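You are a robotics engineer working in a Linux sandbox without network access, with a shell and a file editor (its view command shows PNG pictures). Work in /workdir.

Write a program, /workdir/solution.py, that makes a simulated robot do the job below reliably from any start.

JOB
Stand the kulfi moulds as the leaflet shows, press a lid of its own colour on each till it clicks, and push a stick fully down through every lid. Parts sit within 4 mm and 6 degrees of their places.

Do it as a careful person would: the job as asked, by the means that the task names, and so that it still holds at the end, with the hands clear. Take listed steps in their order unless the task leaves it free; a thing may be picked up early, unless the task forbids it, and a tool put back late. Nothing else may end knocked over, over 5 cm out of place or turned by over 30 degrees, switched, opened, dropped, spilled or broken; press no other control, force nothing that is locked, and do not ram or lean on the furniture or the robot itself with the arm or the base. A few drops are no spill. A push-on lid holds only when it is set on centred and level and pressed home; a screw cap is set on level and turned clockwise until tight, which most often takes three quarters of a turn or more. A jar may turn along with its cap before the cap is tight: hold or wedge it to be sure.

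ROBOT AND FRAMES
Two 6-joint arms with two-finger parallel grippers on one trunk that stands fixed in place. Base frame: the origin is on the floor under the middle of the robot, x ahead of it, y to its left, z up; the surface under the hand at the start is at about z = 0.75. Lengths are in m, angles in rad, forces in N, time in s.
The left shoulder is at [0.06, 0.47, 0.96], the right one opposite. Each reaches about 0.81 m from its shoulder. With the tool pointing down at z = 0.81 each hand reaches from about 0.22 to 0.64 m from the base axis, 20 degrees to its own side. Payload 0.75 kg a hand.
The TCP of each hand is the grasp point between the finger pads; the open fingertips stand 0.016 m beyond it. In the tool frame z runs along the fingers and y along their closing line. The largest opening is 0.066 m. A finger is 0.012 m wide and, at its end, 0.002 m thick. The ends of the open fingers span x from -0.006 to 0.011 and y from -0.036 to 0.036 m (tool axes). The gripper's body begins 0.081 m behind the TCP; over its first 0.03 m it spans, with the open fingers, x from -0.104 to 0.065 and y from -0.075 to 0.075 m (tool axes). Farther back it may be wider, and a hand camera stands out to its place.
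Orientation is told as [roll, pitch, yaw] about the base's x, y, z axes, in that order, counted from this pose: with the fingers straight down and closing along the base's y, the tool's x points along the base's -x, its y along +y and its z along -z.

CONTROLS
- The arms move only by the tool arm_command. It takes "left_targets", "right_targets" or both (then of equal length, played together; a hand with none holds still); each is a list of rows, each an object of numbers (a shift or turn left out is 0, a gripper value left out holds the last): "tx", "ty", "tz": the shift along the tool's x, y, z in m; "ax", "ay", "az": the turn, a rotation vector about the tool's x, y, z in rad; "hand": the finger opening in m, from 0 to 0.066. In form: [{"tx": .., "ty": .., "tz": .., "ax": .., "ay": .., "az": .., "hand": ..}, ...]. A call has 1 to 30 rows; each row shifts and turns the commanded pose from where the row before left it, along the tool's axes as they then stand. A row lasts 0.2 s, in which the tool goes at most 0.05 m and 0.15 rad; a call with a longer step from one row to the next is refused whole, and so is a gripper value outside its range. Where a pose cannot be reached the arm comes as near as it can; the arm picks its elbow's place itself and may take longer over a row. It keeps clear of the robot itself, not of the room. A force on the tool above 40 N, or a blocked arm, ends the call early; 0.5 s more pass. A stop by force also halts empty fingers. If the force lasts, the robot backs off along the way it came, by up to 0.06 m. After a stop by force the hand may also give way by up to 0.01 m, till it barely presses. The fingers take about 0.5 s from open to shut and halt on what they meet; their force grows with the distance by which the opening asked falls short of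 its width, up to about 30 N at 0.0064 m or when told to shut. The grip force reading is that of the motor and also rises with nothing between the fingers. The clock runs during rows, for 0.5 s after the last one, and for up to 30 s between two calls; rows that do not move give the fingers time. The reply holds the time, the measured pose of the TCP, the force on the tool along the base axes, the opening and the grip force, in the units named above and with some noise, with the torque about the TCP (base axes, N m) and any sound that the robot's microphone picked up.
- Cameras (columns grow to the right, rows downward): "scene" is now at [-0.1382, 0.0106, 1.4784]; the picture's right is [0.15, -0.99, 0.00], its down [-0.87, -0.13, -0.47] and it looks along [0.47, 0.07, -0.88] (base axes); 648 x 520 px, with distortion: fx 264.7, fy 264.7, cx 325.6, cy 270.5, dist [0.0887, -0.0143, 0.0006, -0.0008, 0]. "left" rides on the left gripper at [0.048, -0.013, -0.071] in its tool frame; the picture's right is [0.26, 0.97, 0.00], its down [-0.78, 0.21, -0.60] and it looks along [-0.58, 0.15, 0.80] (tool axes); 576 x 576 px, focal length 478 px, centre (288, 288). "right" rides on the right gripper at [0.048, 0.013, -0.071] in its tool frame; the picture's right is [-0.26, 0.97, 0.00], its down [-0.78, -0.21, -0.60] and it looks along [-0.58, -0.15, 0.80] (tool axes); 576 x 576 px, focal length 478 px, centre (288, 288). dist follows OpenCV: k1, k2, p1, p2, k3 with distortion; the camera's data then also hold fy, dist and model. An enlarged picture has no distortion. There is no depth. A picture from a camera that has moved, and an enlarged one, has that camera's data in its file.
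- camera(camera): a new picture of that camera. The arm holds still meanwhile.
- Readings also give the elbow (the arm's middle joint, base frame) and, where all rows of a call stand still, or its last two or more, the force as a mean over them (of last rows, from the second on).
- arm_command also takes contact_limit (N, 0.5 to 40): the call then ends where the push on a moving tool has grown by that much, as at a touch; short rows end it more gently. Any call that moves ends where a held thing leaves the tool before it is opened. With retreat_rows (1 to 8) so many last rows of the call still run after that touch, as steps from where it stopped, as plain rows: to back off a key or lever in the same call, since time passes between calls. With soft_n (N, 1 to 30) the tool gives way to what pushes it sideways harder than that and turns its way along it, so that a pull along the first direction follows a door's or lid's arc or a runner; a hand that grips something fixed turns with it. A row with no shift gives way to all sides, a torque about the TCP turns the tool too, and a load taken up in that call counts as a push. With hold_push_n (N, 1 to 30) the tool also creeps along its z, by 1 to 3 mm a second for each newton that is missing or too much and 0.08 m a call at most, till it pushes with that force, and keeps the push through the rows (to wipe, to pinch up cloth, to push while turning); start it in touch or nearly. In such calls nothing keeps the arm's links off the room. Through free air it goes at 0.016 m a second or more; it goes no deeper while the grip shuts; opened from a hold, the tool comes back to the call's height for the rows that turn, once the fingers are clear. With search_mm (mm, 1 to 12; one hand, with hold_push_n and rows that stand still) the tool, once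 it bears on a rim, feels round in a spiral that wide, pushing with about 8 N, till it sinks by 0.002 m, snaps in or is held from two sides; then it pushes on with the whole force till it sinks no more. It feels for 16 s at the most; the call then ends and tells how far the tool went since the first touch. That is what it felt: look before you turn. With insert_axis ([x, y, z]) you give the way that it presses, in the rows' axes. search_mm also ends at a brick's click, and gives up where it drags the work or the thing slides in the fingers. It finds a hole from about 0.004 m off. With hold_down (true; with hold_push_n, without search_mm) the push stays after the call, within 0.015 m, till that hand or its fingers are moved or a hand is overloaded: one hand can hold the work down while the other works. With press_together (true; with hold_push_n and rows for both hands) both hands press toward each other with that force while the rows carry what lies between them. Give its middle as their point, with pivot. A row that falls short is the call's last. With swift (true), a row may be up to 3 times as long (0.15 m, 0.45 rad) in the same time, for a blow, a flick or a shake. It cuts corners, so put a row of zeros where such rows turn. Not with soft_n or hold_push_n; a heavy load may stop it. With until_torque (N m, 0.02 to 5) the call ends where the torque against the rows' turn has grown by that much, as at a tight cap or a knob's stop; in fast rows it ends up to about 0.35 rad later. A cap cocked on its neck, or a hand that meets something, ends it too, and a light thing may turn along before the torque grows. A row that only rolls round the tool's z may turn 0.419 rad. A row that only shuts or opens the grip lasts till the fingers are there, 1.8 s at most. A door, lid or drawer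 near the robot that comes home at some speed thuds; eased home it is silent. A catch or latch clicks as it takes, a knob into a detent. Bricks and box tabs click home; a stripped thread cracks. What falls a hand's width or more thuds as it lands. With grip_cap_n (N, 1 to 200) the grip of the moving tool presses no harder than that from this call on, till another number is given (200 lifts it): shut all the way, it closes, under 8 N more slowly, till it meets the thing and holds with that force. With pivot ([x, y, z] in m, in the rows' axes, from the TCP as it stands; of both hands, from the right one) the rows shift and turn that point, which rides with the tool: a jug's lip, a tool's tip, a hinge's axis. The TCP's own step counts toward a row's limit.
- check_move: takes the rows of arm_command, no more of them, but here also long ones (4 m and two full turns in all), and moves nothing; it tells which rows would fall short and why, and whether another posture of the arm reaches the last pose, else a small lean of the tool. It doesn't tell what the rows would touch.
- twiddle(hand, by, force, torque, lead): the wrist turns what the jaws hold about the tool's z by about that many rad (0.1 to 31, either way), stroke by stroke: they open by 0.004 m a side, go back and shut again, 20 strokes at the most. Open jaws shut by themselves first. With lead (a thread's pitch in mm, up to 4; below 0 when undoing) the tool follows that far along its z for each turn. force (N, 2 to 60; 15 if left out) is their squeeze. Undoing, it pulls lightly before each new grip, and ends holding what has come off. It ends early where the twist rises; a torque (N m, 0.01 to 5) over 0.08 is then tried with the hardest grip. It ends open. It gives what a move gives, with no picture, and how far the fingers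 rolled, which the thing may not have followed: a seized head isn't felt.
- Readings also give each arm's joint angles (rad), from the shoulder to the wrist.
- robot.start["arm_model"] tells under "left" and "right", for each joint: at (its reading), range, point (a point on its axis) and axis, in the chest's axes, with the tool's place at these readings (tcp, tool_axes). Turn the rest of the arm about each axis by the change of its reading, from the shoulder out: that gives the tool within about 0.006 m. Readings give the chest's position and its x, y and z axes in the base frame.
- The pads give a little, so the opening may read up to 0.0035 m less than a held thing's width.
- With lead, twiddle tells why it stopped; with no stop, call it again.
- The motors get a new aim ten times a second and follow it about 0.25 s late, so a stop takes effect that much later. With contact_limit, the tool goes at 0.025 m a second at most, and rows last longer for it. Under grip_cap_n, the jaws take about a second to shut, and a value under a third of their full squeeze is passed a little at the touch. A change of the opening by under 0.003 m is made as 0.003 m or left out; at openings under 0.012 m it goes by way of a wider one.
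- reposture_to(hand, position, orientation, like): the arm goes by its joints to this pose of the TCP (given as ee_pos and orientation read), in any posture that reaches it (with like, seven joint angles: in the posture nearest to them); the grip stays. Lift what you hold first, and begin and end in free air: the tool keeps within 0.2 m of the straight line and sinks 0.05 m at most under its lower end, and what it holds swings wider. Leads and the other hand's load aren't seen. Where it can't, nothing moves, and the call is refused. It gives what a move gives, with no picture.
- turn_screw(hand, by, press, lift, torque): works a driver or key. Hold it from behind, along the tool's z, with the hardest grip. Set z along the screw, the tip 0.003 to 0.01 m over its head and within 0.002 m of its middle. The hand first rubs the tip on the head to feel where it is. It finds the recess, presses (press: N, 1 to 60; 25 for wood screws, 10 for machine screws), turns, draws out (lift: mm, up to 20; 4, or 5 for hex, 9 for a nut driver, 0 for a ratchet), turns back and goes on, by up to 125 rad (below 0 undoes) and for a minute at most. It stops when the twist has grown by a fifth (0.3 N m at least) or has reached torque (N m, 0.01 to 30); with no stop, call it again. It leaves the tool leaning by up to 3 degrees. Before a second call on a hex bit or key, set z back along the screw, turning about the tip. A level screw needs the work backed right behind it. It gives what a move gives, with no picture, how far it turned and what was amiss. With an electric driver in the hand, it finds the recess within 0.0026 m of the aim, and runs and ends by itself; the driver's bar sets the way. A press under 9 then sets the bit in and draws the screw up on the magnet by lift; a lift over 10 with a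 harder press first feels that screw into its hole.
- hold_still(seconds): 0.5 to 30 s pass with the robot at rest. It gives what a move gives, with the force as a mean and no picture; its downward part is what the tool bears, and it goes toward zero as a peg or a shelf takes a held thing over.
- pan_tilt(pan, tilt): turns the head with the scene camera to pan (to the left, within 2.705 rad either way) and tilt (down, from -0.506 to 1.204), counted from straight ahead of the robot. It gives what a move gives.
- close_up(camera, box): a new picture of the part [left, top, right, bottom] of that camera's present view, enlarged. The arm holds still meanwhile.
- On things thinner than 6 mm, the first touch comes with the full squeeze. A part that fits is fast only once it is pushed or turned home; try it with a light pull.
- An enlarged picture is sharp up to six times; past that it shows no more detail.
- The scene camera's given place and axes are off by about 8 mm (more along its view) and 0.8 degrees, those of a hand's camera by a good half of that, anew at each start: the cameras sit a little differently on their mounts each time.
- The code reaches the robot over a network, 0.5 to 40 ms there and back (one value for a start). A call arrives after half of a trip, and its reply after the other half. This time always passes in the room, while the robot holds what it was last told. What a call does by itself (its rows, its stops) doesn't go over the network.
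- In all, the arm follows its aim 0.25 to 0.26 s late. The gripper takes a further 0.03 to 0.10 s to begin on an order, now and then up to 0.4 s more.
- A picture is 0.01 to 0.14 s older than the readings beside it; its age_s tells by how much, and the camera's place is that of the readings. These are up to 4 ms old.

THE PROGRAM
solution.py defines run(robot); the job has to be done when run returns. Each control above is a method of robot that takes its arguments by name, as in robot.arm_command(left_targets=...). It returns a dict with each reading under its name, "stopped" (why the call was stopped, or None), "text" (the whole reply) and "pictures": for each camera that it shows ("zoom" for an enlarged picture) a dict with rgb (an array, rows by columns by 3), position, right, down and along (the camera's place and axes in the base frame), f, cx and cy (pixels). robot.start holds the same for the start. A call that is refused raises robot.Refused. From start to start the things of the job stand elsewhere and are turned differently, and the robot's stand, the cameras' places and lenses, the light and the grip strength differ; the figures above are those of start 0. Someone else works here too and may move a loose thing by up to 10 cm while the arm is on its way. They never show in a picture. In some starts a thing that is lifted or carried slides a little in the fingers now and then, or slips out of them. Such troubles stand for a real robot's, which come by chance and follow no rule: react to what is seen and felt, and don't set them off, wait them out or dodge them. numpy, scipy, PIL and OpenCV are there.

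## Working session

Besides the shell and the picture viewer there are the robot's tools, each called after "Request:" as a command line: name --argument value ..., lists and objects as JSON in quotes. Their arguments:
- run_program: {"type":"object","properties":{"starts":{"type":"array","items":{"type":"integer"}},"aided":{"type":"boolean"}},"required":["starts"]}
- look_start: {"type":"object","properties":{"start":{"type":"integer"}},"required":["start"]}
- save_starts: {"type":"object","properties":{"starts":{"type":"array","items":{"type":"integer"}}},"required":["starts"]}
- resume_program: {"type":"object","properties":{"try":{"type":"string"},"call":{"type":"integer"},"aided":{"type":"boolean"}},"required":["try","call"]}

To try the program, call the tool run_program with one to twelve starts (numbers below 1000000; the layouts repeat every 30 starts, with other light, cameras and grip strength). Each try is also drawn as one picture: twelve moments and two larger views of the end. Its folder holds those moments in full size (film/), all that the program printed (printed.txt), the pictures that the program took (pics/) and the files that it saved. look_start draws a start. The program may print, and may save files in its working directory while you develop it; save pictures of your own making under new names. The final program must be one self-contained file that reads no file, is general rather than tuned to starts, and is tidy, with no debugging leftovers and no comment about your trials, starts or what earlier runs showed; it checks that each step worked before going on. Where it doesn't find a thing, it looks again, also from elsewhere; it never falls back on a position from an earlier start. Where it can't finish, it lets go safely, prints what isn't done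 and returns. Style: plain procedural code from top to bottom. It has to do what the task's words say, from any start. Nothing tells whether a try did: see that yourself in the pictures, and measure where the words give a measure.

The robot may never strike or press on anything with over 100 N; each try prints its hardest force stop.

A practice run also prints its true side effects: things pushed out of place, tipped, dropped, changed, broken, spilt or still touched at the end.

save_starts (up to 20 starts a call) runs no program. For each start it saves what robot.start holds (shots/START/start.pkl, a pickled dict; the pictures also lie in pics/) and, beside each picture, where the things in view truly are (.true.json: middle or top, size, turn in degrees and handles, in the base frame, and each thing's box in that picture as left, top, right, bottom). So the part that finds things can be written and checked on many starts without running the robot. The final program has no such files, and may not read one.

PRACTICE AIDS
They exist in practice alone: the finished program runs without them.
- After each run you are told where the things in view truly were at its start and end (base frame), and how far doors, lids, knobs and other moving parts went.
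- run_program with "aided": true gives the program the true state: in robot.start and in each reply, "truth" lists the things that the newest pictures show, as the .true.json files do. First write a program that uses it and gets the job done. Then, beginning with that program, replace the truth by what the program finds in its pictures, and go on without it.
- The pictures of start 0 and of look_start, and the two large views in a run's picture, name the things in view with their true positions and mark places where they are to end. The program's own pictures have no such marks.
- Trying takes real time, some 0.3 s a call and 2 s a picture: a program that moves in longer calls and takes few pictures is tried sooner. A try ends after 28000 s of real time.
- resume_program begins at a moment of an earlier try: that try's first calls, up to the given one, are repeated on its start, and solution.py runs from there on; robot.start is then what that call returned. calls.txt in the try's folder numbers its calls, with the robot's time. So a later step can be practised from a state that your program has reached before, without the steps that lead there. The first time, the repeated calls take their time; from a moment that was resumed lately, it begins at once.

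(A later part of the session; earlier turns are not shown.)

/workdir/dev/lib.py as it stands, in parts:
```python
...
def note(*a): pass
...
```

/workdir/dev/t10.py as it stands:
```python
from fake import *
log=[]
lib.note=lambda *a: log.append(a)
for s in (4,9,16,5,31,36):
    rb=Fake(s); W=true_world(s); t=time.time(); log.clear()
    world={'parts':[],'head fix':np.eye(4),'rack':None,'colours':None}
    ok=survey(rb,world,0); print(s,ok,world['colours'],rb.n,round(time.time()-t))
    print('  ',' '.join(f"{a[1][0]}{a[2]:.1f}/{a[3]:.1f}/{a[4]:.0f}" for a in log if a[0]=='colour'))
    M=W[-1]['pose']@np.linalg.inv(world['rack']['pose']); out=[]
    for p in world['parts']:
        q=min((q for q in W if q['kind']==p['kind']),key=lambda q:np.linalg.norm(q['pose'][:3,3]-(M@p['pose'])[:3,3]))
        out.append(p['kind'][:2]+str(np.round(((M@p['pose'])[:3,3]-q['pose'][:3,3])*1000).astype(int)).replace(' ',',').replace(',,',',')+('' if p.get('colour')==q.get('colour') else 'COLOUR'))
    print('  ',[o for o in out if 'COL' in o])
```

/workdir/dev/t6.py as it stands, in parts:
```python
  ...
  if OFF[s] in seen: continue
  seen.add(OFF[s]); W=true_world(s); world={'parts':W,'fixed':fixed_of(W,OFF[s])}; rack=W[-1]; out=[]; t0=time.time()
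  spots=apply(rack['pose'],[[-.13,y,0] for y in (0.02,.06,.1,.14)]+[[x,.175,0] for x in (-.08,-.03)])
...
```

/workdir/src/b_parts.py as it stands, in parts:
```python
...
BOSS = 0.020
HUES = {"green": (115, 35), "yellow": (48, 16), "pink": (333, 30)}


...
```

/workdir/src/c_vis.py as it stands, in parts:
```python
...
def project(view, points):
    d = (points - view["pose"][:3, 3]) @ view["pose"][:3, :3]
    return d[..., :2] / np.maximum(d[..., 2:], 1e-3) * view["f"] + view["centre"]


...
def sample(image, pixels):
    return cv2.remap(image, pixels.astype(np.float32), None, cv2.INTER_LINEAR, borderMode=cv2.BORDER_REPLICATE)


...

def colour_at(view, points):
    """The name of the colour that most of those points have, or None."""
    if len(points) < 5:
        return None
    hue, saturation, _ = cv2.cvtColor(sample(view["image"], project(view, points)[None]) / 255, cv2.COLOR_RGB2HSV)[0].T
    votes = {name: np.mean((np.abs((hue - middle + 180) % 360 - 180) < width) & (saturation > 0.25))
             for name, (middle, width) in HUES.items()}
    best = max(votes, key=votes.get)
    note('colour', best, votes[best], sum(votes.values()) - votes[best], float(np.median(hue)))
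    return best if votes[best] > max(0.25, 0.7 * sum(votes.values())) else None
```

View /workdir/pics/m1.png

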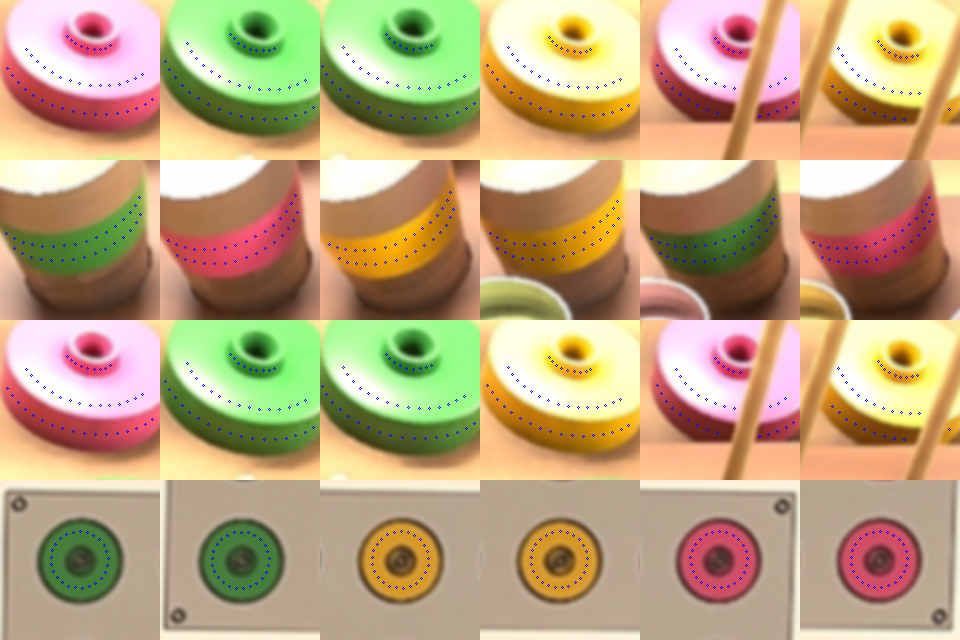

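```bash
cd /workdir && python3 - <<'E'
p='src/c_vis.py'; s=open(p).read()
i=s.index('def colour_at')
s=s[:i]+'''def colour_at(view, points):
    """The name of the colour at those points, or None if too few of them show one."""
    if len(points) < 5:
        return None
    hue, saturation, _ = cv2.cvtColor(sample(view["image"], project(view, points)[None]) / 255, cv2.COLOR_RGB2HSV)[0].T
    if np.mean(saturation > 0.25) < 0.3:
        return None
    hue = np.median((hue[saturation > 0.25] + 140) % 360 - 140)
    note('colour', float(hue))
    return "pink" if hue < 14 else "yellow" if hue < 64 else "green"
'''
open(p,'w').write(s)
p='src/b_parts.py'; s=open(p).read()
s=s.replace('HUES = {"green": (115, 35), "yellow": (48, 16), "pink": (333, 30)}\n','')
open(p,'w').write(s)
E
cd dev && sed -i "s|f\"{a\[1\]\[0\]}{a\[2\]:.1f}/{a\[3\]:.1f}/{a\[4\]:.0f}\"|f\"{a[1]:.0f}\"|" t10.py && python3 t10.py | cut -c1-150; cat ../runs/014_start0/log.txt | cut -c1-170 | sed -n '28,200p' | grep -v "TRUTH\|grip" | head -90
```

```text
4 True ['green', 'green', 'yellow', 'yellow', 'pink', 'pink'] 10 23
   -9 100 93 40 -4 38 95 -7 38 40 82 -6 -9 100 93 40 -4 38 111 111 39 38 -11 -11
   []
9 True ['green', 'green', 'yellow', 'yellow', 'pink', 'pink'] 9 22
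   113 112 -14 41 40 -15 99 -10 39 41 92 -5 113 112 -14 41 40 -15 114 114 40 40 -13 -13
   []
16 True ['green', 'green', 'yellow', 'yellow', 'pink', 'pink'] 9 21
   111 -14 113 42 39 -6 95 -7 39 40 83 -4 111 -14 113 42 39 -6 114 114 41 41 -11 -11
   []
5 True ['green', 'green', 'yellow', 'yellow', 'pink', 'pink'] 10 21
   117 -16 115 42 -17 39 95 -9 39 40 88 -7 117 -16 115 42 -17 39 117 116 40 40 -14 -14
   []
31 True ['green', 'green', 'yellow', 'yellow', 'pink', 'pink'] 9 21
   118 118 -16 42 39 -15 96 -9 40 41 88 -6 118 118 -16 42 39 -15 116 115 41 41 -13 -13
   []
36 True ['green', 'green', 'yellow', 'yellow', 'pink', 'pink'] 9 21
   102 104 40 -13 37 -12 96 -9 37 39 82 -7 102 104 40 -13 37 -12 110 109 37 37 -11 -11
   []
[37] look l 331 0.6314 [ -1.1  0.8 -2.5 -5.6 -17.3 -7.2] [0.1 0.1 0.3]
[37] refit mould 106 0.8491 [ 0.2 -0.2 -0.5 3.5 14.8 0.0] [0.1 0.1 0.2 4.6 5.0 1.0]
[37] rel [-0.1 -0.6 4.2]
[39] err [ 7.0 -0.3  1.6 -28.7  9.1 -20.5  3.5  1.5  0.3  1.5 -0.1  1.4  2.4 16.2  4.0] lag [[-4.7 -2.5 -0.7 2.7 -0.7 -3.5]
 [ 4.7 12.4 8.4 1.8 1.6 2.1]]
[39] PLAN lid right 28 1.638
[42] mount right [-4.9 -0.3 9.8 -0.6 1.1 -4.3] 0.9634
[43] look r 385 0.8831 [ -2.9  7.1 -1.4 -17.5 -7.1 27.6] [0.2 0.2 0.3]
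[43] refit lid 127 0.8268 [ 0.1 0.0 -0.1 -1.3 -0.2 0.0] [0.3 0.1 0.3 6.5 5.4 1.0]
[46] look r 356 0.8062 [ 0.1 1.0 0.9 1.8 -1.9 2.1] [0.2 0.1 0.2]
[46] refit lid 120 0.8167 [-0.0 -0.0 0.1 0.1 -5.4 0.0] [0.2 0.1 0.2 5.4 4.8 1.0]
[50] pre-close [ 0.9 -0.2 0.2]
[51] closed 0.0518 30.1
[53] look r 153 0.8562 [ 0.3 -0.7 0.3 -2.5 -1.9 -2.7] [0.7 0.4 0.4]
[53] held True 108 0.8148 [ 0.0 -0.1 0.4 6.0 3.8 1.6] [ 0.2 0.1 0.2 5.6 4.8 31.5]
[55] look r 80 0.642 [ -1.9 -4.8  0.3 13.3 -16.1 -14.2] [0.2 0.4 0.6]
[55] refit mould 46 0.4565 [-0.0 0.1 -0.4 5.3 0.7 -0.0] [ 0.2 0.4 0.8 12.6 10.6 1.0]
[55] held True 108 0.75 [-0.0 -0.0 0.0 0.0 -0.3 -0.1] [ 0.1 0.1 0.1 3.7 3.9 31.4]
[56] held False 0 0 [0.0 0.0 0.0 0.0 0.0 0.0] [ 0.2 0.4 0.7 5.8 5.8 31.8]
[63] settle True 7 [ 1.0 -0.3 -1.1]
[64] look r 127 0.616 [-0.7 0.9 -0.6 0.3 -3.8 -9.6] [0.2 0.3 0.4]
[64] refit mould 56 0.5893 [-0.3 0.1 0.1 -6.1 -7.5 0.0] [ 0.4 0.4 0.8 9.3 11.0 1.0]
[64] held True 108 0.75 [-0.0 -0.0 0.0 -0.1 -0.3 -0.1] [ 0.1 0.1 0.1 3.0 3.0 31.4]
[65] held False 0 0 [0.0 0.0 0.0 0.0 0.0 0.0] [ 0.2 0.3 0.4 4.6 4.1 31.5]
[69] settle True 4 [ 0.1 -0.1 0.5]
[70] down -0.002 [1.4 0.0 1.8] [0.6 3.2 4.4] 0.0518
[72] down -0.012 [ 2.1 -0.2 -9.0] [2.5 3.1 3.1] 0.0518
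[75] push 4 [-1.2 -1.0 -3.1 -2.8 5.0 -0.7] [-2.2 -1.4 4.9] 0.0518
[77] push 8 [-2.7 -1.3 -3.5 -7.3 12.3 1.4] [-6.2 -8.8 5.9] 0.0518
[79] push 12 [-2.7 -1.4 -3.6 -7.4 14.5 -3.5] [ 0.0 -0.1 9.6] 0.0518
[81] push 16 [-3.4 -1.4 -3.7 -9.0 18.9 0.9] [ 4.6 10.1 15.6] 0.0518
[83] push 20 [ -4.3 -1.8 -4.1 -11.3 27.9 -7.6] [ 5.8 10.1 17.4] 0.0518
[85] push 25 [ -5.7 -3.5 -7.6 -17.7 36.6 -7.8] [ 3.9 6.0 20.9] 0.0518
[86]   >> stopped in row 4 (right hand): the held thing left the tool; the commanded pose is now the measured one ['heard: snap', 'stopped in row 4 (right hand): the held
[87] push 30 [-11.3 -18.8 -35.7 -91.9 81.7 -6.5] [-1.5 -3.1 0.7] 0
[88] relax [ -3.6 -6.5 -24.3 -42.1 16.3 -0.8]
[91] look r 272 0.2868 [ -0.5 -0.0 -0.3 -10.3  5.5 -3.1] [0.3 0.4 0.6]
[91] look r 283 0.4099 [ 10.7  6.7  4.6 -46.7 13.2 30.3] [0.5 0.3 0.6]
[91] refit lid 40 0.275 [-9.5 7.6 -0.1 14.9 -6.3 0.0] [ 0.7 1.2 2.6 25.8 26.3 1.0]
[91] rel [-1.0 -8.5 71.0]
[93] err [ -8.0  1.0  5.9 36.7  0.2 -13.0  4.4 -2.7  3.1  1.0  1.3  0.5 -8.5  8.6  9.0] lag [[ 13.7  8.4 -12.6 -14.0 11.5 12.0]
 [ 4.9 13.9  4.4  2.3  1.3  6.7]]
[93] PLAN stick left 20 0.02437
[96] look l 662 0.6802 [-0.2 0.4 0.7 2.7 8.2 2.9] [0.1 0.2 0.1]
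[96] refit stick 74 0.7973 [-0.4 0.5 0.1 1.7 0.6 -0.0] [ 0.8 1.1 0.3 13.9 10.8 1.0]
[99] look l 227 0.7456 [ 0.6 -0.4 0.1 0.6 4.0 -0.5] [0.3 0.4 0.6]
[99] refit stick 58 0.7241 [-1.2 1.4 0.0 7.0 5.4 0.0] [ 0.8 1.0 1.0 14.0 10.7 1.0]
[106] pre-close [-0.5 0.7 0.3]
[107] closed 0.0043 29.7
[109] look l 48 0.4694 [ 0.3 -1.0 0.7 -1.8 -2.4 -2.1] [0.6 0.9 0.8]
[109] look l 51 0.6863 [-0.1 9.4 4.7 23.3 9.3 28.1] [0.7 1.5 0.9]
[109] held True 38 0.8947 [ 0.2 -1.2  0.0 -11.4 -10.8 -0.1] [ 0.7 0.9 1.5 25.6 19.6 30.7]
[111] look l 224 0.4777 [ 5.9  5.5  1.4 11.9 -23.9 -45.6] [0.8 0.6 0.7]
[111] look l 228 0.7281 [ 12.2  8.6  0.1 -3.6 -4.4 -70.3] [0.8 0.5 0.5]
[111] refit lid 13 0 [0.0 0.0 0.0 0.0 0.0 0.0] [ 2.0 2.0 1.0 20.0 20.0 1.0]
[111] held True 38 0.8421 [-0.2 0.1 0.0 0.9 0.7 2.9] [ 0.9 0.5 1.5 14.7 26.4 29.7]
[112] held False 30 0 [ 0.0 -0.0 0.0 -0.1 -0.1 -0.0] [ 1.2 0.7 1.6 15.0 26.8 29.8]
[119] settle False 7 [-2.9 -5.6 4.0]
[120] look l 278 0.6655 [ 0.5 0.3 -0.2 1.5 -0.4 -2.4] [0.5 0.3 0.3]
[120] refit lid 6 0 [0.0 0.0 0.0 0.0 0.0 0.0] [ 2.0 2.0 1.0 20.0 20.0 1.0]
[120] held True 38 0.07895 [ 0.0 0.0 0.0 -0.0 0.0 0.4] [ 0.9 0.5 1.5 15.0 26.2 29.6]
[121] held False 28 0.25 [ 0.3 -0.3  0.1 -16.6 -28.6 -1.8] [ 0.9 0.5 1.5 9.1 16.2 29.7]
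[128] settle False 7 [-1.1 -3.0 2.8]
[129] down -0.012 [ 5.1 23.4 -31.2] [ 1.1 -2.2 3.9] 0.0043
[131] down -0.05 [ 13.6 35.8 -65.9] [2.1 4.8 7.0] 0.0043
[136] look l 310 0.1065 [ 0.1 0.1 -1.8 4.4 5.5 -4.7] [0.6 0.4 0.9]
[136] look l 306 0.2157 [ -1.4 -3.2 -11.3 -12.4 33.2 72.0] [0.6 0.4 0.8]
[138] look l 322 0.2391 [ 1.2  9.0 -10.6 -34.4 40.8 44.6] [0.4 0.4 0.9]
[138] look l 247 0.2967 [ -9.7 -12.4 -3.0 -87.3 15.6  0.9] [0.8 0.9 1.4]
[138] refit stick 40 0.2105 [-0.8 -0.8 -0.0 -2.4 2.4 -0.0] [ 2.2 2.2 5.0 33.0 32.9 1.0]
[138] rel [-1.0 -8.5 23.0]
[140] err [ 6.5  1.1  1.8 -26.4  5.7 -24.3  2.4  1.0  0.6 -6.4 -6.4 -0.5 -1.8  0.5 34.7] lag [[-4.2 6.3 -1.2 7.4 3.2 -8.2]
 [ 6.7 16.2 9.6 2.6 2.3 3.6]]
```

```bash
cd /workdir/dev && sed -i "s/world={'parts':W,'fixed':fixed_of(W,OFF\[s\])}/world={'parts':W}/" t6.py && timeout 560 python3 t6.py
```

```text
(0, 0) l20(1) l4(1) l28(1) l20(1) l20(0)>r20(0) l36(4) | r12(1)>l12(1) r28(2) r28(1) r20(4) r20(0) r20(4) | l20h70(0) l28h70(0) r28h70(2) r20h70(0) r20h70(0) r20h70(0) | 8
(0, -0.2) r28(1) l36(9) r36(2) l20(0)>r20(0) r44(5) l20(0)>r12(0) | r12(1) r20(2) r20(1) r4(2) r12(1) r20(5) | r20h70(1) r20h70(1) r20h70(1) r20h70(1) r20h70(0) r20h70(0) | 6
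(0.05, -0.2) r36(1) l20(3)>r20(0) r44(6) l20(0)>r20(0) r56(7) l20(0)>r12(0) | r20(1) r20(2) r20(1) r4(2) r12(1) r20(6) | r20h70(1) r20h70(1) r20h70(1) r20h70(1) r20h70(1) r20h70(0) | 7
(0.05, -0.1) l44(6) l28(4) l20(0)>r20(0) l20(0)>r20(0) l20(0)>r20(0) l20(0)>r20(0) | r28(3) r28(2) r20(1) r4(2) r20(0) r20(5) | r36h70(4) r20h70(1) r20h70(1) r20h70(0) r20h70(0) r20h70(0) | 9
(0.1, -0.05) l44(6) l28(4) l20(0)>r36(2) l12(0)>r28(1) l20(0)>r28(1) l20(0)>r12(0) | r20(1)>l44(6) r36(5) r36(4) r20(5) r28(1) r20(5) | l44h70(4) r44h70(4) r50h70(4) r28h70(1) r28h70(1) r20h70(0) | 11
(0.1, -0.2) r44(3) l28(4)>r20(0) r56(10) l28(1)>r20(0) r62(11) l28(0)>r12(0) | r28(2) r20(2) r20(1) r4(2) r20(1) r20(6) | r28h70(3) r20h70(1) r20h70(1) r20h70(1) r20h70(1) r20h70(0) | 7
(0.05, 0) l28(2) l12(2) l36(8) l28(2) l20(0)>r28(1) l36(7) | r12(1)>l28(1) r36(5) r36(3) r28(4) r28(1) r20(5) | l28h70(0) l36h70(1) l44h70(3) r28h70(1) r28h70(1) r20h70(0) | 8
(0.15, -0.1) l20(0)>r56(7) l44(12) l28(0)>r44(3) l28(1)>r28(1) l20(0)>r36(1) l28(0)>r20(1) | r50(24) r36(6) r44(7) r28(6) r36(3) r20(6) | r56h70(7) r50h70(4) r50h70(4) r28h70(1) r36h70(2) r20h70(0) | 12
(0.15, -0.15) l28(1)>r44(4) l28(6)>r28(1) l28(1)>r36(1) l36(1)>r20(0) l28(0)>r28(1) l28(0)>r20(1) | r44(17) r28(1) r36(3) r12(5) r36(3) r20(5) | r50h70(6) r28h70(3) r36h70(4) r20h70(1) r28h70(1) r20h70(0) | 15
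(0.15, -0.05) l56(10) l36(6) l20(0)>r50(5) l20(0)>r36(1) l20(0)>r36(2) l28(0)>r20(1) | r20(1)>l50(14) r28(3)>l36(2) r44(13) r36(7) r44(4) r20(7) | l56h70(7) r50h70(5) r56h70(6) r36h70(3) r36h70(5) r28h70(0) | 13
(0.05, -0.15) r44(3) l36(5) r62(11) l20(0)>r20(0) l20(0)>r20(0) l20(0)>r12(0) | r20(1) r12(3) r12(1) r4(2) r12(1) r20(5) | r28h70(2) r20h70(1) r20h70(1) r20h70(1) r20h70(0) r20h70(0) | 7
(0, -0.05) l20(2) l12(2) l36(7) l28(2) l20(0)>r20(0) l44(11) | r28(4) r20(2) r20(0) r4(2) r20(0) r20(4) | l28h70(1) r20h70(1) r20h70(0) r20h70(0) r20h70(0) r20h70(0) | 6
(0.1, 0) l36(4) l20(4) l20(0)>r50(4) l28(5) l20(0)>r36(1) l20(0)>r20(1) | r20(1)>l36(2) r20(2)>l20(0) r44(9) r28(5) r36(2) r20(4) | l36h70(2) l44h70(3) r50h70(4) r36h70(3) r36h70(3) r20h70(0) | 11
(0, -0.15) r36(2) l28(4) r50(6) l20(0)>r20(0) r56(8) l20(0)>r12(0) | r12(1) r12(2) r12(1) r4(2) r12(1) r20(6) | r20h70(1) r20h70(1) r20h70(1) r20h70(0) r20h70(0) r20h70(0) | 6
(0.1, -0.1) l50(10) l36(5) l20(0)>r28(1) l20(0)>r20(0) l20(0)>r20(0) l28(0)>r12(0) | r36(11) r28(2) r28(2) r12(4) r20(1) r20(6) | r50h70(4) r28h70(2) r36h70(4) r20h70(0) r28h70(1) r20h70(0) | 9
(0, -0.1) l28(4) l20(3) l20(0)>r20(0) l36(5) l20(0)>r20(0) l20(0)>r12(0) | r20(1) r20(2) r20(0) r4(2) r12(0) r20(5) | r28h70(2) r20h70(1) r20h70(0) r20h70(0) r20h70(0) r20h70(0) | 8
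```

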